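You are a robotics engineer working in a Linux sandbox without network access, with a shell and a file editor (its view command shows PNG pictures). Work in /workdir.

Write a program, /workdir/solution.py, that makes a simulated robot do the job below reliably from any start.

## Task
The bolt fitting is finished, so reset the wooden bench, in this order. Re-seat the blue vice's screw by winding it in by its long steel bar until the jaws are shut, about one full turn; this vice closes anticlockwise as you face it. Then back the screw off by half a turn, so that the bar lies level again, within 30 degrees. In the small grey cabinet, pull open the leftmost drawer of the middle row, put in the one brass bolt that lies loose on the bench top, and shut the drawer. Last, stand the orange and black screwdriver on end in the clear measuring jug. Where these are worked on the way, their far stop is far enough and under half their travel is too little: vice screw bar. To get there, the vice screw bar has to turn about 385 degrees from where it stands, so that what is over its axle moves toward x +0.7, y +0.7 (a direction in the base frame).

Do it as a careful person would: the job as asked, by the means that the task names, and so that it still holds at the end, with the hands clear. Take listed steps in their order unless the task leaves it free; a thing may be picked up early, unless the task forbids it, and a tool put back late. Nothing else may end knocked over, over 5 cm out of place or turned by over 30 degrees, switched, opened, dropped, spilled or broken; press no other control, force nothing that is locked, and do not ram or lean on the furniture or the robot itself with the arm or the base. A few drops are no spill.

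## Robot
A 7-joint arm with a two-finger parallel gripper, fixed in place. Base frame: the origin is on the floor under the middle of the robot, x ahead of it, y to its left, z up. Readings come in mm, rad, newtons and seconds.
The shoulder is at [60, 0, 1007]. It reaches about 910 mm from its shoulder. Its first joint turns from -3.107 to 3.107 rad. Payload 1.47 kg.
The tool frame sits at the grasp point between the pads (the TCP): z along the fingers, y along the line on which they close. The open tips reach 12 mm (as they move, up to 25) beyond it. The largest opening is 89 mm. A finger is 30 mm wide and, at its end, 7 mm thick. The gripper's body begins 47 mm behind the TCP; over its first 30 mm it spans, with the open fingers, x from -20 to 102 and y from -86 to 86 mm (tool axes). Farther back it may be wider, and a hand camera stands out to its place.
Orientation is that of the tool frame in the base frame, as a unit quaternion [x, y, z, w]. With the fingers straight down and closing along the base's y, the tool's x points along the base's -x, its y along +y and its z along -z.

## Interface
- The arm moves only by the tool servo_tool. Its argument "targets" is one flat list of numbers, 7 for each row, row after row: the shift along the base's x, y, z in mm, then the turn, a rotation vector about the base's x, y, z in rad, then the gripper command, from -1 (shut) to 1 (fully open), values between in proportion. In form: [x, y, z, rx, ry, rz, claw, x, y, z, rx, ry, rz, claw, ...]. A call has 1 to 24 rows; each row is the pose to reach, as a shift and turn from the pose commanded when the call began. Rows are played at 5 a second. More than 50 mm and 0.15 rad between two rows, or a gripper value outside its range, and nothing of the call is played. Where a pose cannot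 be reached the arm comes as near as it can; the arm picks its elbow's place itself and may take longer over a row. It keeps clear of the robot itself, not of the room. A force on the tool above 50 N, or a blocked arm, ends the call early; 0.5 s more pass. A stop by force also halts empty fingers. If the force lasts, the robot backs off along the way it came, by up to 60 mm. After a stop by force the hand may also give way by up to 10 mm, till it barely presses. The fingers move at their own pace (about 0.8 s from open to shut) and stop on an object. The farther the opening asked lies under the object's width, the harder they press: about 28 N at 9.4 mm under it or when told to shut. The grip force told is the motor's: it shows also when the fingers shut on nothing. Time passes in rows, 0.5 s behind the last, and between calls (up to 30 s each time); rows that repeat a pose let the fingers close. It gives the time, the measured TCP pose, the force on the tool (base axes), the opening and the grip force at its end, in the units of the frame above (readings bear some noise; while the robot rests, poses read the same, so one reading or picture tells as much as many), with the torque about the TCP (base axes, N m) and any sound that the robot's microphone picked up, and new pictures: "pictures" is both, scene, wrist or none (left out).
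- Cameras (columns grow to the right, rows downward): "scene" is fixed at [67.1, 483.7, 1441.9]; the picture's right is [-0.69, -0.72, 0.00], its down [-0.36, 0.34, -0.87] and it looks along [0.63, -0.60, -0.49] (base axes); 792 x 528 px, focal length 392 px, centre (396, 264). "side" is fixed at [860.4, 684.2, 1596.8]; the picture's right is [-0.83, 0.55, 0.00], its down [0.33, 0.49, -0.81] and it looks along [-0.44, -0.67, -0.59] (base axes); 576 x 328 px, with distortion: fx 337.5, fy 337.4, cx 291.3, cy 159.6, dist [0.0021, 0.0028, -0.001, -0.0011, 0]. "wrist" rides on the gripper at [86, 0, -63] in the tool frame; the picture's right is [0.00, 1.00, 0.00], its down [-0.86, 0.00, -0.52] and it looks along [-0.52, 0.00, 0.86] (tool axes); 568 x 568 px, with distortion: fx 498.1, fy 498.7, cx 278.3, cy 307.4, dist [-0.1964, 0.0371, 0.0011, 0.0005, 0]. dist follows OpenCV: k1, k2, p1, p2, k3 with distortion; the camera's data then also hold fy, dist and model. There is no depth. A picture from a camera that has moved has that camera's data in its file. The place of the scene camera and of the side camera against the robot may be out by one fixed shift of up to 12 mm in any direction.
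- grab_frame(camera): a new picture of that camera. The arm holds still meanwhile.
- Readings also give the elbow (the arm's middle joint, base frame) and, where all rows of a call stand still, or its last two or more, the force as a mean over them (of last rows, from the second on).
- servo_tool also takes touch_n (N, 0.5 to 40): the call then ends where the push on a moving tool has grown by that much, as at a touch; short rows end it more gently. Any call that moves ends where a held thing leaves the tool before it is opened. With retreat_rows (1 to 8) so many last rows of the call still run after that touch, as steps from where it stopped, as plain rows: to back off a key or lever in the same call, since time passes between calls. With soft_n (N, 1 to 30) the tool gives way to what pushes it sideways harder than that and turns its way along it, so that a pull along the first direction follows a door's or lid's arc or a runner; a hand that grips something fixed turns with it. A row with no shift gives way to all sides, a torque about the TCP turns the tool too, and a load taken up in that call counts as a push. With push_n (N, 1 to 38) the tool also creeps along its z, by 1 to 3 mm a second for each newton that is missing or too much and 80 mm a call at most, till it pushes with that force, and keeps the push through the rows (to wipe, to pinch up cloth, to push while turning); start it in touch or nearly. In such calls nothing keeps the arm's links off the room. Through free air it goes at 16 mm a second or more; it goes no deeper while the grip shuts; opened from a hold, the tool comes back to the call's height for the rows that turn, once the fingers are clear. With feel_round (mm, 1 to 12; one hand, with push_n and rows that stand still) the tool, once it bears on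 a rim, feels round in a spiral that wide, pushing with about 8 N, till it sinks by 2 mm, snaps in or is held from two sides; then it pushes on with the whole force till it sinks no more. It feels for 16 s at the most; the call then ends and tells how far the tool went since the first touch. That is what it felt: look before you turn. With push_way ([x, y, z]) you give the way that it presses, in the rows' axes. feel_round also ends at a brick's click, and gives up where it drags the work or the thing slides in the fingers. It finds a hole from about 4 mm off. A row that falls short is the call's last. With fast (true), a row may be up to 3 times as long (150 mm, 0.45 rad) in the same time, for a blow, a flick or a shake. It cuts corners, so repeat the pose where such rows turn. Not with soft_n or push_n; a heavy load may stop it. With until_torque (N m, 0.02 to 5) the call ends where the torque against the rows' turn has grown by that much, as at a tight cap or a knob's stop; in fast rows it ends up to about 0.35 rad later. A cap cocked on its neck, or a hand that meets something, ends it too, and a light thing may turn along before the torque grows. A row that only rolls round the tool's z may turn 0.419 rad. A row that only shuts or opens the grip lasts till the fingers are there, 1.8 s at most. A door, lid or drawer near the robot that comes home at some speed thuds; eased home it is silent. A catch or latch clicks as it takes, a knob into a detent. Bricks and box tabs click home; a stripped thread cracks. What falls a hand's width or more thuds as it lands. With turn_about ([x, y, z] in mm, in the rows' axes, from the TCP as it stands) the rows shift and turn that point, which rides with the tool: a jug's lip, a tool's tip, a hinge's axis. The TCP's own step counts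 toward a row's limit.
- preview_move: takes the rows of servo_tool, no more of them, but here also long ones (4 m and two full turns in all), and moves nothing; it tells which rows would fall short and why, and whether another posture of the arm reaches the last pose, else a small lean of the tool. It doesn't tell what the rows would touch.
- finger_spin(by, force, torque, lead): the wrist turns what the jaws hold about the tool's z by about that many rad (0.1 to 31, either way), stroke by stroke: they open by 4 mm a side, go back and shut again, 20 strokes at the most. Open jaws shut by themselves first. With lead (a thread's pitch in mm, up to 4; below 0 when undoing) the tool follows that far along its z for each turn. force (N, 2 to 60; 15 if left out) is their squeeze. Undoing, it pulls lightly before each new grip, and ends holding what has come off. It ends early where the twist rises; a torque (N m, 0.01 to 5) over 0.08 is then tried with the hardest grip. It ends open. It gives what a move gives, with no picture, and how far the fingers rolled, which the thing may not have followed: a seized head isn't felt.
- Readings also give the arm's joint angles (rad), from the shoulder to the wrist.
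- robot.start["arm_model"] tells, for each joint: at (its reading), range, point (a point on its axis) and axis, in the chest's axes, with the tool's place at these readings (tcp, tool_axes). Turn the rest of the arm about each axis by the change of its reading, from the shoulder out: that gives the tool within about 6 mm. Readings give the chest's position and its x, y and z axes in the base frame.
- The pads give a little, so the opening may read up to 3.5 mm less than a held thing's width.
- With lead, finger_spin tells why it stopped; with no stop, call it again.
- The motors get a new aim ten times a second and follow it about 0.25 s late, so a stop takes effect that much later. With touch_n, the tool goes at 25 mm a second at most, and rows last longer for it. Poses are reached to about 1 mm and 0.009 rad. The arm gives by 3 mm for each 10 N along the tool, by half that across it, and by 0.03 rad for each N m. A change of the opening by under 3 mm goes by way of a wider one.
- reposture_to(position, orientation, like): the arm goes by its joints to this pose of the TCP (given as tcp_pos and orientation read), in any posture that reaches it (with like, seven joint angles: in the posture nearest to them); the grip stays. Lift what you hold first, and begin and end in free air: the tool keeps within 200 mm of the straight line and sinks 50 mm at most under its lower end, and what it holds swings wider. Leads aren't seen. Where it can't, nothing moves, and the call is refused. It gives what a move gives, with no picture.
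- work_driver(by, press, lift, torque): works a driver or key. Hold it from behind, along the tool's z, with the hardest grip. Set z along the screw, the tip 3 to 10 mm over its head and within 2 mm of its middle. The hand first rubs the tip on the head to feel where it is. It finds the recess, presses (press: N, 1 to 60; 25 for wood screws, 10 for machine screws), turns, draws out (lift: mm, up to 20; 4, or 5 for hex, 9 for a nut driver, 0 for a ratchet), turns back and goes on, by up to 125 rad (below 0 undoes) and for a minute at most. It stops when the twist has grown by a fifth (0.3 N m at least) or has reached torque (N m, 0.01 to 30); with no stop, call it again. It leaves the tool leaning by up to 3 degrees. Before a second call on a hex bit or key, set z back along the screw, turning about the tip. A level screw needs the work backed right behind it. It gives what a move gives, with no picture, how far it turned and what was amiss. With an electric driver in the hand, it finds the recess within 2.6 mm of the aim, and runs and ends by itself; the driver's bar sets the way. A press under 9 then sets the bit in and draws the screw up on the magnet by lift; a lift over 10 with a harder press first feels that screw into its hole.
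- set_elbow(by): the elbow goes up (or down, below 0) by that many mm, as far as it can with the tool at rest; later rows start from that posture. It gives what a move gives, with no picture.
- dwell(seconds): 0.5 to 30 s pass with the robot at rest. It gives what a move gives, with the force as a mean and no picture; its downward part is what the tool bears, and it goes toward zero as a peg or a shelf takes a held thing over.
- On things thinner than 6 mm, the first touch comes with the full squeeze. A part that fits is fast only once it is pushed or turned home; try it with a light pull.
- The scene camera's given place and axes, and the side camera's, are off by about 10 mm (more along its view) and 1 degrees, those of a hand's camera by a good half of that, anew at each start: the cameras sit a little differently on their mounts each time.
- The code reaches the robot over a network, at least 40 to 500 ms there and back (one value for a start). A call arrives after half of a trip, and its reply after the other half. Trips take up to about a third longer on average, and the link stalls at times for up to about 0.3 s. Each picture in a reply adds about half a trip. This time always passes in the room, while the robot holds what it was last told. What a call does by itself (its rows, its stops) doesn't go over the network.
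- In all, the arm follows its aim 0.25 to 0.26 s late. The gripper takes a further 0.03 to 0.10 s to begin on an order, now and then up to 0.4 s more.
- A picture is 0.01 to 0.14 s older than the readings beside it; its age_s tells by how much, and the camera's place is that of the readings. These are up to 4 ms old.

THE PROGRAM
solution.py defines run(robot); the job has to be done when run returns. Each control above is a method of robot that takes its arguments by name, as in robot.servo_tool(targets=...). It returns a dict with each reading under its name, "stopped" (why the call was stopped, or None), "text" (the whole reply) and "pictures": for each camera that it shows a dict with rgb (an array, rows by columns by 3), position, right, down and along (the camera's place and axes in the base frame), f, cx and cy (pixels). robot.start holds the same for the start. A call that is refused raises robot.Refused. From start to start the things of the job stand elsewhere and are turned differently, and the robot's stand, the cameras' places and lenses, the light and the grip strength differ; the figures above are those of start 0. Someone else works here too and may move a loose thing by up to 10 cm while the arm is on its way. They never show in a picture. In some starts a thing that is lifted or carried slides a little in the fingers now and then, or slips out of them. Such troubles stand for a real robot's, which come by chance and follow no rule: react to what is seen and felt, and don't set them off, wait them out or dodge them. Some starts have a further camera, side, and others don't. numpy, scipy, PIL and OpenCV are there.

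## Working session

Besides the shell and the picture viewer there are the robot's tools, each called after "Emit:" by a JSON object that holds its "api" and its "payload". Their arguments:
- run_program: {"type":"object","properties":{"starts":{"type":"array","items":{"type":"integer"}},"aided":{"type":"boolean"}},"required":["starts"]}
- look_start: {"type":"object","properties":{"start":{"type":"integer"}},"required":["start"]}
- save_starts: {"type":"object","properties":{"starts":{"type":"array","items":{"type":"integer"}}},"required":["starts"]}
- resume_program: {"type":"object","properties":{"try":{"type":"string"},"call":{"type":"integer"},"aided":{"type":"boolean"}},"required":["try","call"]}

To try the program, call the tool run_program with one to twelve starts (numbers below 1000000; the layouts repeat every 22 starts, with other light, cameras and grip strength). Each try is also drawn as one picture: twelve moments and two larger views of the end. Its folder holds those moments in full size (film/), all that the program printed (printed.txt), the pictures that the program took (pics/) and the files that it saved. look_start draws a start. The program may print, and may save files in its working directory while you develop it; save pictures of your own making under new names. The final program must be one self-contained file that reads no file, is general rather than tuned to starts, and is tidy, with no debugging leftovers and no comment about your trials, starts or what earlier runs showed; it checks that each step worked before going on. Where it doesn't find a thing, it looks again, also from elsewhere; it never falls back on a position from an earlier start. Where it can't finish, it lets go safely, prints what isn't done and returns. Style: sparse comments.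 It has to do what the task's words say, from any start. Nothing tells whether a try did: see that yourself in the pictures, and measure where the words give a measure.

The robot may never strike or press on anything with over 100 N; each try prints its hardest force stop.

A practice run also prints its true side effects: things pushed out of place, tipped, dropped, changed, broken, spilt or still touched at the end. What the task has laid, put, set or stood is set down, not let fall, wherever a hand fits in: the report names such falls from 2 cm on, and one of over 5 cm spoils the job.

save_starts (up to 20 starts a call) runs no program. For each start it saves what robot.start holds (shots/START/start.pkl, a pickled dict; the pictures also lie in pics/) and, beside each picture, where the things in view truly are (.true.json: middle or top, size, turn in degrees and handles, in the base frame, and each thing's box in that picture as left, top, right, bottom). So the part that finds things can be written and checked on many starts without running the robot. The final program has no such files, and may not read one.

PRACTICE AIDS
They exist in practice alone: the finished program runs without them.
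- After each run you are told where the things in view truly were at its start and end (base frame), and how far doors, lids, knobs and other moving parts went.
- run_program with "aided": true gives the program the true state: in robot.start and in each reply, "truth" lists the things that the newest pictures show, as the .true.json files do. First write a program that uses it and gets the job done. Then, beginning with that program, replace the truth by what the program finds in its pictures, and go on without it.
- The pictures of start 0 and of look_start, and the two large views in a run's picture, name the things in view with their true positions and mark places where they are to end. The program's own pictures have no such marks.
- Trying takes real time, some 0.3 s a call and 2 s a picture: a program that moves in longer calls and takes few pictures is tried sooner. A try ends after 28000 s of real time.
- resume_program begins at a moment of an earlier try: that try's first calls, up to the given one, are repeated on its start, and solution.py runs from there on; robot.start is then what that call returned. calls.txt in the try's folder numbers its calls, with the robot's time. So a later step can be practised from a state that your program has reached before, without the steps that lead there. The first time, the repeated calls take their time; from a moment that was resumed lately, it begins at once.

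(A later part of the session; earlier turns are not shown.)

Emit:
{"api": "run_program", "payload": {"starts": [23,26,6,10,14,39,20,19,33,9], "aided": true}}

```text
start 23: the program ran to its end; ended at 93 s after 51 calls; force stops 0; side effects: none; picture: runs/012_start23/film.png
truly, at the start (base frame, mm): vice screw bar middle [311.0, 240.0, 886.0], turned to 385.0 degrees (shut 0.0, open 200.0); middle left small parts cabinet drawer middle [833.0, -134.0, 977.0], slid to 0.0 (shut 0.0, open 125.0); brass bolt middle [524.0, 20.0, 844.0], turned 0.0 degrees; middle left small parts cabinet drawer inside top [834.0, -134.0, 949.0], turned -90.0 degrees; cross screwdriver middle [441.0, -143.0, 855.0], turned -70.0 degrees; measuring jug middle [797.0, -7.0, 914.0], turned 179.0 degrees; vice jaw middle [386.0, 240.0, 910.0], slid to 6.4 (shut 0.0, open 80.0)
truly, at the end (base frame, mm): vice screw bar middle [311.0, 240.0, 886.0], turned to 385.0 degrees (shut 0.0, open 200.0); middle left small parts cabinet drawer middle [833.0, -134.0, 977.0], slid to 0.0 (shut 0.0, open 125.0); brass bolt middle [524.0, 20.0, 844.0], turned 0.0 degrees; cross screwdriver middle [441.0, -143.0, 855.0], turned -70.0 degrees; measuring jug middle [797.0, -7.0, 914.0], turned 179.0 degrees; vice jaw middle [386.0, 240.0, 910.0], slid to 6.4 (shut 0.0, open 80.0); blank brass plaque middle [628.0, -380.0, 841.0], turned 8.0 degrees; orange oilstone middle [488.0, -480.0, 859.0], turned 4.0 degrees
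truly, parts that move: vice screw bar turns from 0 (shut) to 200 (open) degrees: 385 at the start, 385 to 385 on the way, 385 at the end; middle left small parts cabinet drawer slides from 0 (shut) to 125 (open) mm: 0 at the start, 0 to 0 on the way, 0 at the end; vice jaw slides from 0 (shut) to 80 (open) mm: 6.4 at the start, 6.4 to 6.4 on the way, 6.4 at the end; top left small parts cabinet drawer slides from 0 (shut) to 125 (open) mm: 0 at the start, 0 to 0 on the way, 0 at the end; top second small parts cabinet drawer slides from 0 (shut) to 125 (open) mm: 0 at the start, 0 to 0 on the way, 0 at the end; bottom left small parts cabinet drawer slides from 0 (shut) to 125 (open) mm: 0 at the start, 0 to 0 on the way, 0 at the end; middle second small parts cabinet drawer slides from 0 (shut) to 125 (open) mm: 0 at the start, 0 to 0 on the way, 0 at the end; left finishing bench drawer slides from 0 (shut) to 425 (open) mm: 0 at the start, 0 to 0 on the way, 0 at the end
ring1 no clear way to ring1

start 26: the program ran to its end; ended at 77 s after 48 calls; force stops 1, the hardest at 50 N; side effects: none; picture: runs/012_start26/film.png
truly, at the start (base frame, mm): vice screw bar middle [673.0, 303.0, 886.0], turned to 385.0 degrees (shut 0.0, open 200.0); middle left small parts cabinet drawer middle [777.0, -330.0, 977.0], slid to 0.0 (shut 0.0, open 125.0); brass bolt middle [668.0, -3.0, 844.0], turned -45.0 degrees; middle left small parts cabinet drawer inside top [778.0, -331.0, 949.0], turned -135.0 degrees; cross screwdriver middle [661.0, -148.0, 855.0], turned -75.0 degrees; measuring jug middle [795.0, -74.0, 912.0], turned -45.0 degrees
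truly, at the end (base frame, mm): vice screw bar middle [673.0, 303.0, 886.0], turned to 385.0 degrees (shut 0.0, open 200.0); middle left small parts cabinet drawer middle [777.0, -330.0, 977.0], slid to 0.0 (shut 0.0, open 125.0); brass bolt middle [668.0, -3.0, 844.0], turned -45.0 degrees; middle left small parts cabinet drawer inside top [778.0, -331.0, 949.0], turned -135.0 degrees; cross screwdriver middle [661.0, -148.0, 855.0], turned -75.0 degrees; measuring jug middle [795.0, -74.0, 912.0], turned -45.0 degrees; top left small parts cabinet drawer middle [777.0, -330.0, 1074.0], slid to 0.0 (shut 0.0, open 125.0); brass bolt middle [782.0, -319.0, 953.0], turned -47.0 degrees; brass bolt middle [762.0, -339.0, 953.0], turned -47.0 degrees; top second small parts cabinet drawer middle [708.0, -399.0, 1074.0], slid to 0.0 (shut 0.0, open 125.0); middle second small parts cabinet drawer middle [708.0, -399.0, 977.0], slid to 0.0 (shut 0.0, open 125.0); bottom left small parts cabinet drawer middle [777.0, -330.0, 880.0], slid to 0.0 (shut 0.0, open 125.0); blank brass plaque middle [458.0, -359.0, 841.0], turned -37.0 degrees; blank brass plaque middle [778.0, -331.0, 853.0], turned -45.0 degrees; bottom second small parts cabinet drawer middle [708.0, -399.0, 880.0], slid to 0.0 (shut 0.0, open 125.0); top third small parts cabinet drawer middle [640.0, -468.0, 1074.0], slid to 0.0 (shut 0.0, open 125.0)
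truly, parts that move: vice screw bar turns from 0 (shut) to 200 (open) degrees: 385 at the start, 385 to 385 on the way, 385 at the end; middle left small parts cabinet drawer slides from 0 (shut) to 125 (open) mm: 0 at the start, 0 to 0 on the way, 0 at the end; middle finishing bench drawer slides from 0 (shut) to 425 (open) mm: 0 at the start, 0 to 0 on the way, 0 at the end; middle right small parts cabinet drawer slides from 0 (shut) to 125 (open) mm: 0 at the start, 0 to 0 on the way, 0 at the end; bottom right small parts cabinet drawer slides from 0 (shut) to 125 (open) mm: 0 at the start, 0 to 0 on the way, 0 at the end; top right small parts cabinet drawer slides from 0 (shut) to 125 (open) mm: 0 at the start, 0 to 0 on the way, 0 at the end; polisher switch turns from 0 (shut) to 90 (open) degrees: 0 at the start, 0 to 0 on the way, 0 at the end; top third small parts cabinet drawer slides from 0 (shut) to 125 (open) mm: 0 at the start, 0 to 0 on the way, 0 at the end
ring1 no clear way to ring1
ring1 the arm was stopped on its way: the force on the tool passed its limit at 50 N (the readings are from after the stop); the commanded pose is now the measured one

start 6: the program ran to its end; ended at 72 s after 47 calls; force stops 0; side effects: none; picture: runs/012_start6/film.png
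truly, at the start (base frame, mm): vice screw bar middle [673.0, 303.0, 886.0], turned to 385.0 degrees (shut 0.0, open 200.0); middle left small parts cabinet drawer middle [777.0, -330.0, 977.0], slid to 0.0 (shut 0.0, open 125.0); brass bolt middle [668.0, -3.0, 844.0], turned -45.0 degrees; middle left small parts cabinet drawer inside top [778.0, -331.0, 949.0], turned -135.0 degrees; cross screwdriver middle [499.0, -103.0, 855.0], turned 102.0 degrees; measuring jug middle [744.0, 38.0, 912.0], turned -46.0 degrees
truly, at the end (base frame, mm): vice screw bar middle [673.0, 303.0, 886.0], turned to 385.0 degrees (shut 0.0, open 200.0); middle left small parts cabinet drawer middle [777.0, -330.0, 977.0], slid to 0.0 (shut 0.0, open 125.0); brass bolt middle [668.0, -3.0, 844.0], turned -45.0 degrees; middle left small parts cabinet drawer inside top [778.0, -331.0, 949.0], turned -135.0 degrees; cross screwdriver middle [499.0, -103.0, 855.0], turned 102.0 degrees; measuring jug middle [744.0, 38.0, 912.0], turned -46.0 degrees; blank brass plaque middle [458.0, -359.0, 841.0], turned -37.0 degrees; orange oilstone middle [289.0, -331.0, 859.0], turned -41.0 degrees; top second small parts cabinet drawer middle [708.0, -399.0, 1074.0], slid to 0.0 (shut 0.0, open 125.0); top left small parts cabinet drawer middle [777.0, -330.0, 1074.0], slid to 0.0 (shut 0.0, open 125.0); middle second small parts cabinet drawer middle [708.0, -399.0, 977.0], slid to 0.0 (shut 0.0, open 125.0); top third small parts cabinet drawer middle [640.0, -468.0, 1074.0], slid to 0.0 (shut 0.0, open 125.0); tarnished brass plaque middle [403.0, -445.0, 841.0], turned -45.0 degrees; middle third small parts cabinet drawer middle [640.0, -468.0, 977.0], slid to 0.0 (shut 0.0, open 125.0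); bottom second small parts cabinet drawer middle [708.0, -399.0, 880.0], slid to 0.0 (shut 0.0, open 125.0); bottom left small parts cabinet drawer middle [777.0, -330.0, 880.0], slid to 0.0 (shut 0.0, open 125.0)
truly, parts that move: vice screw bar turns from 0 (shut) to 200 (open) degrees: 385 at the start, 385 to 385 on the way, 385 at the end; middle left small parts cabinet drawer slides from 0 (shut) to 125 (open) mm: 0 at the start, 0 to 0 on the way, 0 at the end; top left small parts cabinet drawer slides from 0 (shut) to 125 (open) mm: 0 at the start, 0 to 0 on the way, 0 at the end; top second small parts cabinet drawer slides from 0 (shut) to 125 (open) mm: 0 at the start, 0 to 0 on the way, 0 at the end; vice jaw slides from 0 (shut) to 80 (open) mm: 6.4 at the start, 6.4 to 6.4 on the way, 6.4 at the end; middle second small parts cabinet drawer slides from 0 (shut) to 125 (open) mm: 0 at the start, 0 to 0 on the way, 0 at the end; top right small parts cabinet drawer slides from 0 (shut) to 125 (open) mm: 0 at the start, 0 to 0 on the way, 0 at the end; top third small parts cabinet drawer slides from 0 (shut) to 125 (open) mm: 0 at the start, 0 to 0 on the way, 0 at the end
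ring1 no clear way to ring1

start 10: the program ran to its end; ended at 75 s after 50 calls; force stops 0; side effects: none; picture: runs/012_start10/film.png
truly, at the start (base frame, mm): vice screw bar middle [602.0, 303.0, 886.0], turned to 385.0 degrees (shut 0.0, open 200.0); middle left small parts cabinet drawer middle [706.0, -331.0, 977.0], slid to 0.0 (shut 0.0, open 125.0); brass bolt middle [597.0, -3.0, 844.0], turned -45.0 degrees; middle left small parts cabinet drawer inside top [707.0, -332.0, 949.0], turned -135.0 degrees; cross screwdriver middle [394.0, -204.0, 855.0], turned -15.0 degrees; measuring jug middle [725.0, -74.0, 912.0], turned -45.0 degrees
truly, at the end (base frame, mm): vice screw bar middle [602.0, 303.0, 886.0], turned to 385.0 degrees (shut 0.0, open 200.0); middle left small parts cabinet drawer middle [706.0, -331.0, 977.0], slid to 0.0 (shut 0.0, open 125.0); brass bolt middle [597.0, -3.0, 844.0], turned -45.0 degrees; cross screwdriver middle [394.0, -204.0, 855.0], turned -15.0 degrees; measuring jug middle [725.0, -74.0, 912.0], turned -45.0 degrees; orange oilstone middle [218.0, -331.0, 859.0], turned -41.0 degrees; blank brass plaque middle [387.0, -359.0, 841.0], turned -37.0 degrees; tarnished brass plaque middle [332.0, -445.0, 841.0], turned -45.0 degrees; top third small parts cabinet drawer middle [569.0, -468.0, 1074.0], slid to 0.0 (shut 0.0, open 125.0); top second small parts cabinet drawer middle [638.0, -399.0, 1074.0], slid to 0.0 (shut 0.0, open 125.0); middle third small parts cabinet drawer middle [569.0, -468.0, 977.0], slid to 0.0 (shut 0.0, open 125.0); middle second small parts cabinet drawer middle [638.0, -399.0, 977.0], slid to 0.0 (shut 0.0, open 125.0); top right small parts cabinet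 drawer middle [500.0, -536.0, 1074.0], slid to 0.0 (shut 0.0, open 125.0); middle right small parts cabinet drawer middle [500.0, -536.0, 977.0], slid to 0.0 (shut 0.0, open 125.0); top left small parts cabinet drawer middle [706.0, -331.0, 1074.0], slid to 0.0 (shut 0.0, open 125.0); bottom third small parts cabinet drawer middle [569.0, -468.0, 880.0], slid to 0.0 (shut 0.0, open 125.0)
truly, parts that move: vice screw bar turns from 0 (shut) to 200 (open) degrees: 385 at the start, 385 to 385 on the way, 385 at the end; middle left small parts cabinet drawer slides from 0 (shut) to 125 (open) mm: 0 at the start, 0 to 0 on the way, 0 at the end; top second small parts cabinet drawer slides from 0 (shut) to 125 (open) mm: 0 at the start, 0 to 0 on the way, 0 at the end; top left small parts cabinet drawer slides from 0 (shut) to 125 (open) mm: 0 at the start, 0 to 0 on the way, 0 at the end; top third small parts cabinet drawer slides from 0 (shut) to 125 (open) mm: 0 at the start, 0 to 0 on the way, 0 at the end; top right small parts cabinet drawer slides from 0 (shut) to 125 (open) mm: 0 at the start, 0 to 0 on the way, 0 at the end; middle finishing bench drawer slides from 0 (shut) to 425 (open) mm: 0 at the start, 0 to 0 on the way, 0 at the end; bottom right small parts cabinet drawer slides from 0 (shut) to 125 (open) mm: 0 at the start, 0 to 0 on the way, 0 at the end
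ring1 no clear way to ring1

start 14: the program ran to its end; ended at 91 s after 49 calls; force stops 2, the hardest at 64 N; side effects: none; picture: runs/012_start14/film.png
truly, at the start (base frame, mm): vice screw bar middle [567.0, 339.0, 886.0], turned to 385.0 degrees (shut 0.0, open 200.0); middle left small parts cabinet drawer middle [671.0, -295.0, 977.0], slid to 0.0 (shut 0.0, open 125.0); brass bolt middle [562.0, 33.0, 844.0], turned -45.0 degrees; cross screwdriver middle [613.0, -112.0, 855.0], turned 132.0 degrees; measuring jug middle [689.0, -38.0, 912.0], turned -45.0 degrees
truly, at the end (base frame, mm): vice screw bar middle [567.0, 339.0, 886.0], turned to 385.0 degrees (shut 0.0, open 200.0); middle left small parts cabinet drawer middle [671.0, -295.0, 977.0], slid to 0.0 (shut 0.0, open 125.0); brass bolt middle [562.0, 33.0, 844.0], turned -45.0 degrees; cross screwdriver middle [613.0, -112.0, 855.0], turned 132.0 degrees; measuring jug middle [689.0, -38.0, 912.0], turned -45.0 degrees; top left small parts cabinet drawer middle [671.0, -295.0, 1074.0], slid to 0.0 (shut 0.0, open 125.0); brass bolt middle [676.0, -284.0, 953.0], turned -47.0 degrees; top second small parts cabinet drawer middle [602.0, -364.0, 1074.0], slid to 0.0 (shut 0.0, open 125.0); middle second small parts cabinet drawer middle [602.0, -364.0, 977.0], slid to 0.0 (shut 0.0, open 125.0); bottom left small parts cabinet drawer middle [671.0, -295.0, 880.0], slid to 0.0 (shut 0.0, open 125.0); blank brass plaque middle [672.0, -296.0, 853.0], turned -45.0 degrees; bottom second small parts cabinet drawer middle [602.0, -364.0, 880.0], slid to 0.0 (shut 0.0, open 125.0); top third small parts cabinet drawer middle [534.0, -432.0, 1074.0], slid to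 0.0 (shut 0.0, open 125.0); blank brass plaque middle [603.0, -365.0, 853.0], turned -45.0 degrees; middle third small parts cabinet drawer middle [534.0, -432.0, 977.0], slid to 0.0 (shut 0.0, open 125.0); left finishing bench drawer middle [616.0, -73.0, 701.0], slid to 0.0 (shut 0.0, open 425.0)
truly, parts that move: vice screw bar turns from 0 (shut) to 200 (open) degrees: 385 at the start, 385 to 385 on the way, 385 at the end; middle left small parts cabinet drawer slides from 0 (shut) to 125 (open) mm: 0 at the start, 0 to 0 on the way, 0 at the end; top second small parts cabinet drawer slides from 0 (shut) to 125 (open) mm: 0 at the start, 0 to 0 on the way, 0 at the end; top third small parts cabinet drawer slides from 0 (shut) to 125 (open) mm: 0 at the start, 0 to 0 on the way, 0 at the end; top left small parts cabinet drawer slides from 0 (shut) to 125 (open) mm: 0 at the start, 0 to 0 on the way, 0 at the end; top right small parts cabinet drawer slides from 0 (shut) to 125 (open) mm: 0 at the start, 0 to 0 on the way, 0 at the end; middle finishing bench drawer slides from 0 (shut) to 425 (open) mm: 0 at the start, 0 to 0 on the way, 0 at the end; middle right small parts cabinet drawer slides from 0 (shut) to 125 (open) mm: 0 at the start, 0 to 0 on the way, 0 at the end
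ring1 no clear way to ring1
ring1 the arm was stopped on its way: the force on the tool passed its limit at 50 N (the readings are from after the stop); the commanded pose is now the measured one
ring2 the arm was stopped on its way: the force on the tool passed its limit at 64 N (the readings are from after the stop); the commanded pose is now the measured one

start 39: the program ran to its end; ended at 81 s after 47 calls; force stops 0; side effects: none; picture: runs/012_start39/film.png
truly, at the start (base frame, mm): vice screw bar middle [640.0, -162.0, 886.0], turned to 385.0 degrees (shut 0.0, open 200.0); middle left small parts cabinet drawer middle [265.0, -683.0, 977.0], slid to 0.0 (shut 0.0, open 125.0); brass bolt middle [420.0, -374.0, 844.0], turned -90.0 degrees; cross screwdriver middle [152.0, -323.0, 855.0], turned -136.0 degrees; measuring jug middle [460.0, -515.0, 912.0], turned -90.0 degrees; vice jaw middle [640.0, -236.0, 910.0], slid to 6.4 (shut 0.0, open 80.0)
truly, at the end (base frame, mm): vice screw bar middle [640.0, -162.0, 886.0], turned to 385.0 degrees (shut 0.0, open 200.0); middle left small parts cabinet drawer middle [265.0, -683.0, 977.0], slid to 0.0 (shut 0.0, open 125.0); brass bolt middle [420.0, -374.0, 844.0], turned -90.0 degrees; cross screwdriver middle [152.0, -323.0, 855.0], turned -136.0 degrees; measuring jug middle [460.0, -515.0, 912.0], turned -90.0 degrees; orange oilstone middle [-80.0, -338.0, 859.0], turned -86.0 degrees; blank brass plaque middle [20.0, -478.0, 841.0], turned -82.0 degrees; tarnished brass plaque middle [-80.0, -500.0, 841.0], turned -90.0 degrees; top second small parts cabinet drawer middle [168.0, -683.0, 1074.0], slid to 0.0 (shut 0.0, open 125.0); top third small parts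 cabinet drawer middle [71.0, -683.0, 1074.0], slid to 0.0 (shut 0.0, open 125.0); middle second small parts cabinet drawer middle [168.0, -683.0, 977.0], slid to 0.0 (shut 0.0, open 125.0); middle third small parts cabinet drawer middle [71.0, -683.0, 977.0], slid to 0.0 (shut 0.0, open 125.0)
truly, parts that move: vice screw bar turns from 0 (shut) to 200 (open) degrees: 385 at the start, 385 to 385 on the way, 385 at the end; middle left small parts cabinet drawer slides from 0 (shut) to 125 (open) mm: 0 at the start, 0 to 0 on the way, 0 at the end; vice jaw slides from 0 (shut) to 80 (open) mm: 6.4 at the start, 6.4 to 6.4 on the way, 6.4 at the end; top left small parts cabinet drawer slides from 0 (shut) to 125 (open) mm: 0 at the start, 0 to 0 on the way, 0 at the end; left finishing bench drawer slides from 0 (shut) to 425 (open) mm: 0 at the start, 0 to 0 on the way, 0 at the end; bottom left small parts cabinet drawer slides from 0 (shut) to 125 (open) mm: 0 at the start, 0 to 0 on the way, 0 at the end; bottom second small parts cabinet drawer slides from 0 (shut) to 125 (open) mm: 0 at the start, 0 to 0 on the way, 0 at the end; middle second small parts cabinet drawer slides from 0 (shut) to 125 (open) mm: 0 at the start, 0 to 0 on the way, 0 at the end
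ring1 no clear way to ring1

start 20: the program ran to its end; ended at 77 s after 62 calls; force stops 1, the hardest at 50 N; side effects: polisher mop was changed; picture: runs/012_start20/film.png
truly, at the start (base frame, mm): vice screw bar middle [161.0, 690.0, 886.0], turned to 385.0 degrees (shut 0.0, open 200.0); middle left small parts cabinet drawer middle [683.0, 316.0, 977.0], slid to 0.0 (shut 0.0, open 125.0); brass bolt middle [374.0, 470.0, 844.0], turned 0.0 degrees; middle left small parts cabinet drawer inside top [684.0, 316.0, 949.0], turned -90.0 degrees; cross screwdriver middle [342.0, 329.0, 855.0], turned 46.0 degrees; measuring jug middle [515.0, 510.0, 912.0], turned 0.0 degrees; top second small parts cabinet drawer middle [683.0, 219.0, 1074.0], slid to 0.0 (shut 0.0, open 125.0); top left small parts cabinet drawer middle [683.0, 316.0, 1074.0], slid to 0.0 (shut 0.0, open 125.0); top third small parts cabinet drawer middle [683.0, 122.0, 1074.0], slid to 0.0 (shut 0.0, open 125.0)
truly, at the end (base frame, mm): vice screw bar middle [161.0, 690.0, 886.0], turned to 385.0 degrees (shut 0.0, open 200.0); middle left small parts cabinet drawer middle [683.0, 316.0, 977.0], slid to 0.0 (shut 0.0, open 125.0); brass bolt middle [374.0, 470.0, 844.0], turned 0.0 degrees; cross screwdriver middle [342.0, 329.0, 855.0], turned 46.0 degrees; measuring jug middle [515.0, 510.0, 912.0], turned 0.0 degrees; blank brass plaque middle [478.0, 70.0, 841.0], turned 8.0 degrees; top left small parts cabinet drawer middle [683.0, 316.0, 1074.0], slid to 0.0 (shut 0.0, open 125.0); top second small parts cabinet drawer middle [683.0, 219.0, 1074.0], slid to 0.0 (shut 0.0, open 125.0); middle second small parts cabinet drawer middle [683.0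, 219.0, 977.0], slid to 0.0 (shut 0.0, open 125.0); orange oilstone middle [338.0, -30.0, 859.0], turned 4.0 degrees; bottom left small parts cabinet drawer middle [683.0, 316.0, 880.0], slid to 0.0 (shut 0.0, open 125.0); top third small parts cabinet drawer middle [683.0, 122.0, 1074.0], slid to 0.0 (shut 0.0, open 125.0); left finishing bench drawer middle [487.0, 433.0, 701.0], slid to 0.0 (shut 0.0, open 425.0); bottom second small parts cabinet drawer middle [683.0, 219.0, 880.0], slid to 0.0 (shut 0.0, open 125.0); middle third small parts cabinet drawer middle [683.0, 122.0, 977.0], slid to 0.0 (shut 0.0, open 125.0); vice jaw middle [236.0, 690.0, 910.0], slid to 6.4 (shut 0.0, open 80.0)
truly, parts that move: vice screw bar turns from 0 (shut) to 200 (open) degrees: 385 at the start, 385 to 385 on the way, 385 at the end; middle left small parts cabinet drawer slides from 0 (shut) to 125 (open) mm: 0 at the start, 0 to 0 on the way, 0 at the end; top second small parts cabinet drawer slides from 0 (shut) to 125 (open) mm: 0 at the start, 0 to 0 on the way, 0 at the end; top left small parts cabinet drawer slides from 0 (shut) to 125 (open) mm: 0 at the start, 0 to 0 on the way, 0 at the end; top third small parts cabinet drawer slides from 0 (shut) to 125 (open) mm: 0 at the start, 0 to 0 on the way, 0 at the end; top right small parts cabinet drawer slides from 0 (shut) to 125 (open) mm: 0 at the start, 0 to 0 on the way, 0 at the end; middle right small parts cabinet drawer slides from 0 (shut) to 125 (open) mm: 0 at the start, 0 to 0 on the way, 0 at the end; calico polishing mop turns from 0 (shut) to 360 (open) degrees: 0 at the start, -39.3 to 0 on the way, -39.3 at the end
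ring1 no clear way to ring1
ring2 the arm was stopped on its way: the force on the tool passed its limit at 50 N (the readings are from after the stop); the commanded pose is now the measured one

start 19: the program ran to its end; ended at 87 s after 50 calls; force stops 1, the hardest at 50 N; side effects: none; picture: runs/012_start19/film.png
truly, at the start (base frame, mm): vice screw bar middle [567.0, 339.0, 886.0], turned to 385.0 degrees (shut 0.0, open 200.0); middle left small parts cabinet drawer middle [671.0, -295.0, 977.0], slid to 0.0 (shut 0.0, open 125.0); brass bolt middle [562.0, 33.0, 844.0], turned -45.0 degrees; cross screwdriver middle [470.0, -213.0, 855.0], turned -168.0 degrees; measuring jug middle [689.0, -38.0, 912.0], turned -45.0 degrees
truly, at the end (base frame, mm): vice screw bar middle [567.0, 339.0, 886.0], turned to 385.0 degrees (shut 0.0, open 200.0); middle left small parts cabinet drawer middle [671.0, -295.0, 977.0], slid to 0.0 (shut 0.0, open 125.0); brass bolt middle [562.0, 33.0, 844.0], turned -45.0 degrees; cross screwdriver middle [470.0, -213.0, 855.0], turned -168.0 degrees; measuring jug middle [689.0, -38.0, 912.0], turned -45.0 degrees; top second small parts cabinet drawer middle [602.0, -364.0, 1074.0], slid to 0.0 (shut 0.0, open 125.0); middle second small parts cabinet drawer middle [602.0, -364.0, 977.0], slid to 0.0 (shut 0.0, open 125.0); top left small parts cabinet drawer middle [671.0, -295.0, 1074.0], slid to 0.0 (shut 0.0, open 125.0); top third small parts cabinet drawer middle [534.0, -432.0, 1074.0], slid to 0.0 (shut 0.0, open 125.0); blank brass plaque middle [352.0, -324.0, 841.0], turned -37.0 degrees; middle third small parts cabinet drawer middle [534.0, -432.0, 977.0], slid to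 0.0 (shut 0.0, open 125.0); bottom second small parts cabinet drawer middle [602.0, -364.0, 880.0], slid to 0.0 (shut 0.0, open 125.0); top right small parts cabinet drawer middle [465.0, -501.0, 1074.0], slid to -0.0 (shut 0.0, open 125.0); bottom left small parts cabinet drawer middle [671.0, -295.0, 880.0], slid to 0.0 (shut 0.0, open 125.0); bottom third small parts cabinet drawer middle [534.0, -432.0, 880.0], slid to 0.0 (shut 0.0, open 125.0); blank brass plaque middle [603.0, -365.0, 853.0], turned -45.0 degrees
truly, parts that move: vice screw bar turns from 0 (shut) to 200 (open) degrees: 385 at the start, 385 to 385 on the way, 385 at the end; middle left small parts cabinet drawer slides from 0 (shut) to 125 (open) mm: 0 at the start, 0 to 0 on the way, 0 at the end; top second small parts cabinet drawer slides from 0 (shut) to 125 (open) mm: 0 at the start, 0 to 0 on the way, 0 at the end; top left small parts cabinet drawer slides from 0 (shut) to 125 (open) mm: 0 at the start, 0 to 0 on the way, 0 at the end; top third small parts cabinet drawer slides from 0 (shut) to 125 (open) mm: 0 at the start, 0 to 0 on the way, 0 at the end; top right small parts cabinet drawer slides from 0 (shut) to 125 (open) mm: 0 at the start, 0 to 0 on the way, -0 at the end; middle third small parts cabinet drawer slides from 0 (shut) to 125 (open) mm: 0 at the start, 0 to 0 on the way, 0 at the end; middle second small parts cabinet drawer slides from 0 (shut) to 125 (open) mm: 0 at the start, 0 to 0 on the way, 0 at the end
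ring1 no clear way to ring1
ring1 the arm was stopped on its way: the force on the tool passed its limit at 50 N (the readings are from after the stop); the commanded pose is now the measured one

start 33: the program ran to its end; ended at 63 s after 46 calls; force stops 1, the hardest at 59 N; side effects: none; picture: runs/012_start33/film.png
truly, at the start (base frame, mm): vice screw bar middle [673.0, 303.0, 886.0], turned to 385.0 degrees (shut 0.0, open 200.0); middle left small parts cabinet drawer middle [777.0, -330.0, 977.0], slid to 0.0 (shut 0.0, open 125.0); brass bolt middle [668.0, -3.0, 844.0], turned -45.0 degrees; middle left small parts cabinet drawer inside top [778.0, -331.0, 949.0], turned -135.0 degrees; cross screwdriver middle [615.0, -199.0, 855.0], turned -102.0 degrees; measuring jug middle [795.0, -74.0, 912.0], turned -45.0 degrees; orange oilstone middle [289.0, -331.0, 859.0], turned -41.0 degrees; top right small parts cabinet drawer middle [571.0, -536.0, 1074.0], slid to 0.0 (shut 0.0, open 125.0); top third small parts cabinet drawer middle [640.0, -468.0, 1074.0], slid to 0.0 (shut 0.0, open 125.0); blank brass plaque middle [458.0, -359.0, 841.0], turned -37.0 degrees; tarnished brass plaque middle [403.0, -445.0, 841.0], turned -45.0 degrees; top second small parts cabinet drawer middle [708.0, -399.0, 1074.0], slid to 0.0 (shut 0.0, open 125.0); middle right small parts cabinet drawer middle [571.0, -536.0, 977.0], slid to 0.0 (shut 0.0, open 125.0)
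truly, at the end (base frame, mm): vice screw bar middle [673.0, 303.0, 886.0], turned to 385.0 degrees (shut 0.0, open 200.0); middle left small parts cabinet drawer middle [777.0, -330.0, 977.0], slid to 0.0 (shut 0.0, open 125.0); brass bolt middle [668.0, -3.0, 844.0], turned -45.0 degrees; middle left small parts cabinet drawer inside top [778.0, -331.0, 949.0], turned -135.0 degrees; cross screwdriver middle [615.0, -199.0, 855.0], turned -102.0 degrees; measuring jug middle [795.0, -74.0, 912.0], turned -45.0 degrees; top second small parts cabinet drawer middle [708.0, -399.0, 1074.0], slid to 0.0 (shut 0.0, open 125.0); top left small parts cabinet drawer middle [777.0, -330.0, 1074.0], slid to 0.0 (shut 0.0, open 125.0); middle second small parts cabinet drawer middle [708.0, -399.0, 977.0], slid to 0.0 (shut 0.0, open 125.0); blank brass plaque middle [458.0, -359.0, 841.0], turned -37.0 degrees; brass bolt middle [714.0, -388.0, 953.0], turned -47.0 degrees; top third small parts cabinet drawer middle [640.0, -468.0, 1074.0], slid to 0.0 (shut 0.0, open 125.0); middle third small parts cabinet drawer middle [640.0, -468.0, 977.0], slid to 0.0 (shut 0.0, open 125.0); bottom second small parts cabinet drawer middle [708.0, -399.0, 880.0], slid to 0.0 (shut 0.0, open 125.0); bottom left small parts cabinet drawer middle [777.0, -330.0, 880.0], slid to 0.0 (shut 0.0, open 125.0); blank brass plaque middle [709.0, -400.0, 853.0], turned -45.0 degrees
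truly, parts that move: vice screw bar turns from 0 (shut) to 200 (open) degrees: 385 at the start, 385 to 385 on the way, 385 at the end; middle left small parts cabinet drawer slides from 0 (shut) to 125 (open) mm: 0 at the start, 0 to 0 on the way, 0 at the end; top right small parts cabinet drawer slides from 0 (shut) to 125 (open) mm: 0 at the start, 0 to 0 on the way, 0 at the end; top third small parts cabinet drawer slides from 0 (shut) to 125 (open) mm: 0 at the start, 0 to 0 on the way, 0 at the end; top second small parts cabinet drawer slides from 0 (shut) to 125 (open) mm: 0 at the start, 0 to 0 on the way, 0 at the end; middle right small parts cabinet drawer slides from 0 (shut) to 125 (open) mm: 0 at the start, 0 to 0 on the way, 0 at the end; middle second small parts cabinet drawer slides from 0 (shut) to 125 (open) mm: 0 at the start, 0 to 0 on the way, 0 at the end; top left small parts cabinet drawer slides from 0 (shut) to 125 (open) mm: 0 at the start, 0 to 0 on the way, 0 at the end
ring1 no clear way to ring1
ring1 the arm was stopped on its way: the force on the tool passed its limit at 59 N (the readings are from after the stop); the commanded pose is now the measured one

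start 9: the program ran to its end; ended at 84 s after 50 calls; force stops 0; side effects: none; picture: runs/012_start9/film.png
truly, at the start (base frame, mm): vice screw bar middle [637.0, 268.0, 886.0], turned to 385.0 degrees (shut 0.0, open 200.0); middle left small parts cabinet drawer middle [742.0, -366.0, 977.0], slid to 0.0 (shut 0.0, open 125.0); brass bolt middle [632.0, -38.0, 844.0], turned -45.0 degrees; middle left small parts cabinet drawer inside top [743.0, -367.0, 949.0], turned -135.0 degrees; cross screwdriver middle [557.0, -333.0, 855.0], turned -137.0 degrees; measuring jug middle [760.0, -109.0, 912.0], turned -45.0 degrees; top left small parts cabinet drawer middle [742.0, -366.0, 1074.0], slid to 0.0 (shut 0.0, open 125.0)
truly, at the end (base frame, mm): vice screw bar middle [637.0, 268.0, 886.0], turned to 385.0 degrees (shut 0.0, open 200.0); middle left small parts cabinet drawer middle [742.0, -366.0, 977.0], slid to 0.0 (shut 0.0, open 125.0); brass bolt middle [632.0, -38.0, 844.0], turned -45.0 degrees; middle left small parts cabinet drawer inside top [743.0, -367.0, 949.0], turned -135.0 degrees; cross screwdriver middle [557.0, -333.0, 855.0], turned -137.0 degrees; measuring jug middle [760.0, -109.0, 912.0], turned -45.0 degrees; top second small parts cabinet drawer middle [673.0, -434.0, 1074.0], slid to 0.0 (shut 0.0, open 125.0); blank brass plaque middle [423.0, -394.0, 841.0], turned -37.0 degrees; top third small parts cabinet drawer middle [605.0, -503.0, 1074.0], slid to 0.0 (shut 0.0, open 125.0); middle second small parts cabinet drawer middle [673.0, -434.0, 977.0], slid to 0.0 (shut 0.0, open 125.0); middle third small parts cabinet drawer middle [605.0, -503.0, 977.0], slid to 0.0 (shut 0.0, open 125.0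); brass bolt middle [678.0, -423.0, 953.0], turned -47.0 degrees; brass bolt middle [610.0, -492.0, 953.0], turned -47.0 degrees; brass bolt middle [590.0, -511.0, 953.0], turned -47.0 degrees; top left small parts cabinet drawer middle [742.0, -366.0, 1074.0], slid to 0.0 (shut 0.0, open 125.0); brass bolt middle [727.0, -374.0, 953.0], turned -47.0 degrees
truly, parts that move: vice screw bar turns from 0 (shut) to 200 (open) degrees: 385 at the start, 385 to 385 on the way, 385 at the end; middle left small parts cabinet drawer slides from 0 (shut) to 125 (open) mm: 0 at the start, 0 to 0 on the way, 0 at the end; top left small parts cabinet drawer slides from 0 (shut) to 125 (open) mm: 0 at the start, 0 to 0 on the way, 0 at the end; vice jaw slides from 0 (shut) to 80 (open) mm: 6.4 at the start, 6.4 to 6.4 on the way, 6.4 at the end; top second small parts cabinet drawer slides from 0 (shut) to 125 (open) mm: 0 at the start, 0 to 0 on the way, 0 at the end; top third small parts cabinet drawer slides from 0 (shut) to 125 (open) mm: 0 at the start, 0 to 0 on the way, 0 at the end; top right small parts cabinet drawer slides from 0 (shut) to 125 (open) mm: 0 at the start, 0 to 0 on the way, 0 at the end; middle third small parts cabinet drawer slides from 0 (shut) to 125 (open) mm: 0 at the start, 0 to 0 on the way, 0 at the end
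ring1 no clear way to ring1
```

```bash
cd /workdir; ls; ls runs | tail -30; wc -l src/* tools/*; cat src/a_head.py
```

```text
pics
runs
shots
solution.py
src
start0
tools
view
003_start0
004_start0
005_start0
006_start0
007_start0
008_start0
009_start0
010_start0
011_start1
012_start10
012_start14
012_start19
012_start20
012_start23
012_start26
012_start33
012_start39
012_start6
012_start9
   68 src/a_head.py
  340 src/b_motion.py
   86 tools/base.py
   35 tools/collect.py
   12 tools/mont.py
   21 tools/ortho.py
    7 tools/showlog.py
   15 tools/summ.py
  584 total
"""Resets the wooden bench: vice screw, brass bolt into its drawer, screwdriver into the jug."""
from itertools import combinations, product

import cv2
import numpy as np
from scipy.optimize import least_squares, minimize
from scipy.spatial import cKDTree
from scipy.spatial.transform import Rotation

UP = np.array([0.0, 0.0, 1.0])


class Trouble(Exception):
    """A step can't be done or didn't work."""


class Slipped(Trouble):
    """What the fingers held has left them."""


def unit(v):
    v = np.asarray(v, float)
    return v / np.linalg.norm(v, axis=-1, keepdims=True)


def heading(angle):
    return np.array([np.cos(angle), np.sin(angle), 0.0])


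def bearing(v):
    return np.arctan2(v[1], v[0])


def wrap(angle, period=2 * np.pi):
    return (angle + period / 2) % period - period / 2


def turn(axis, degrees):
    return Rotation.from_rotvec(unit(axis) * np.radians(degrees)).as_matrix()


def axes_from(z, x):
    z = unit(z)
    x = unit(x - z * (x @ z))
    return np.column_stack([x, np.cross(z, x), z])


def between(start, end, step, swing):
    """Evenly spaced poses after start, up to and including end."""
    (p0, r0), (p1, r1) = start, end
    w = Rotation.from_matrix(r1 @ r0.T).as_rotvec()
    n = int(max(1, np.ceil(np.linalg.norm(p1 - p0) / step), np.ceil(np.linalg.norm(w) / swing)))
    return [(p0 + (p1 - p0) * k / n, Rotation.from_rotvec(w * k / n).as_matrix() @ r0) for k in range(1, n + 1)]


class Place:
    """An upright frame: x into the thing as one faces it, y to the left, z up."""

    def __init__(self, origin, yaw):
        self.origin, self.yaw = np.asarray(origin, float), float(yaw)
        self.x, self.y = heading(yaw), heading(yaw + np.pi / 2)
        self.axes = np.column_stack([self.x, self.y, UP])

    def at(self, *local):
        return self.origin + np.asarray(local[0] if len(local) == 1 else local, float) @ self.axes.T

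    def local(self, points):
        return (points - self.origin) @ self.axes
```

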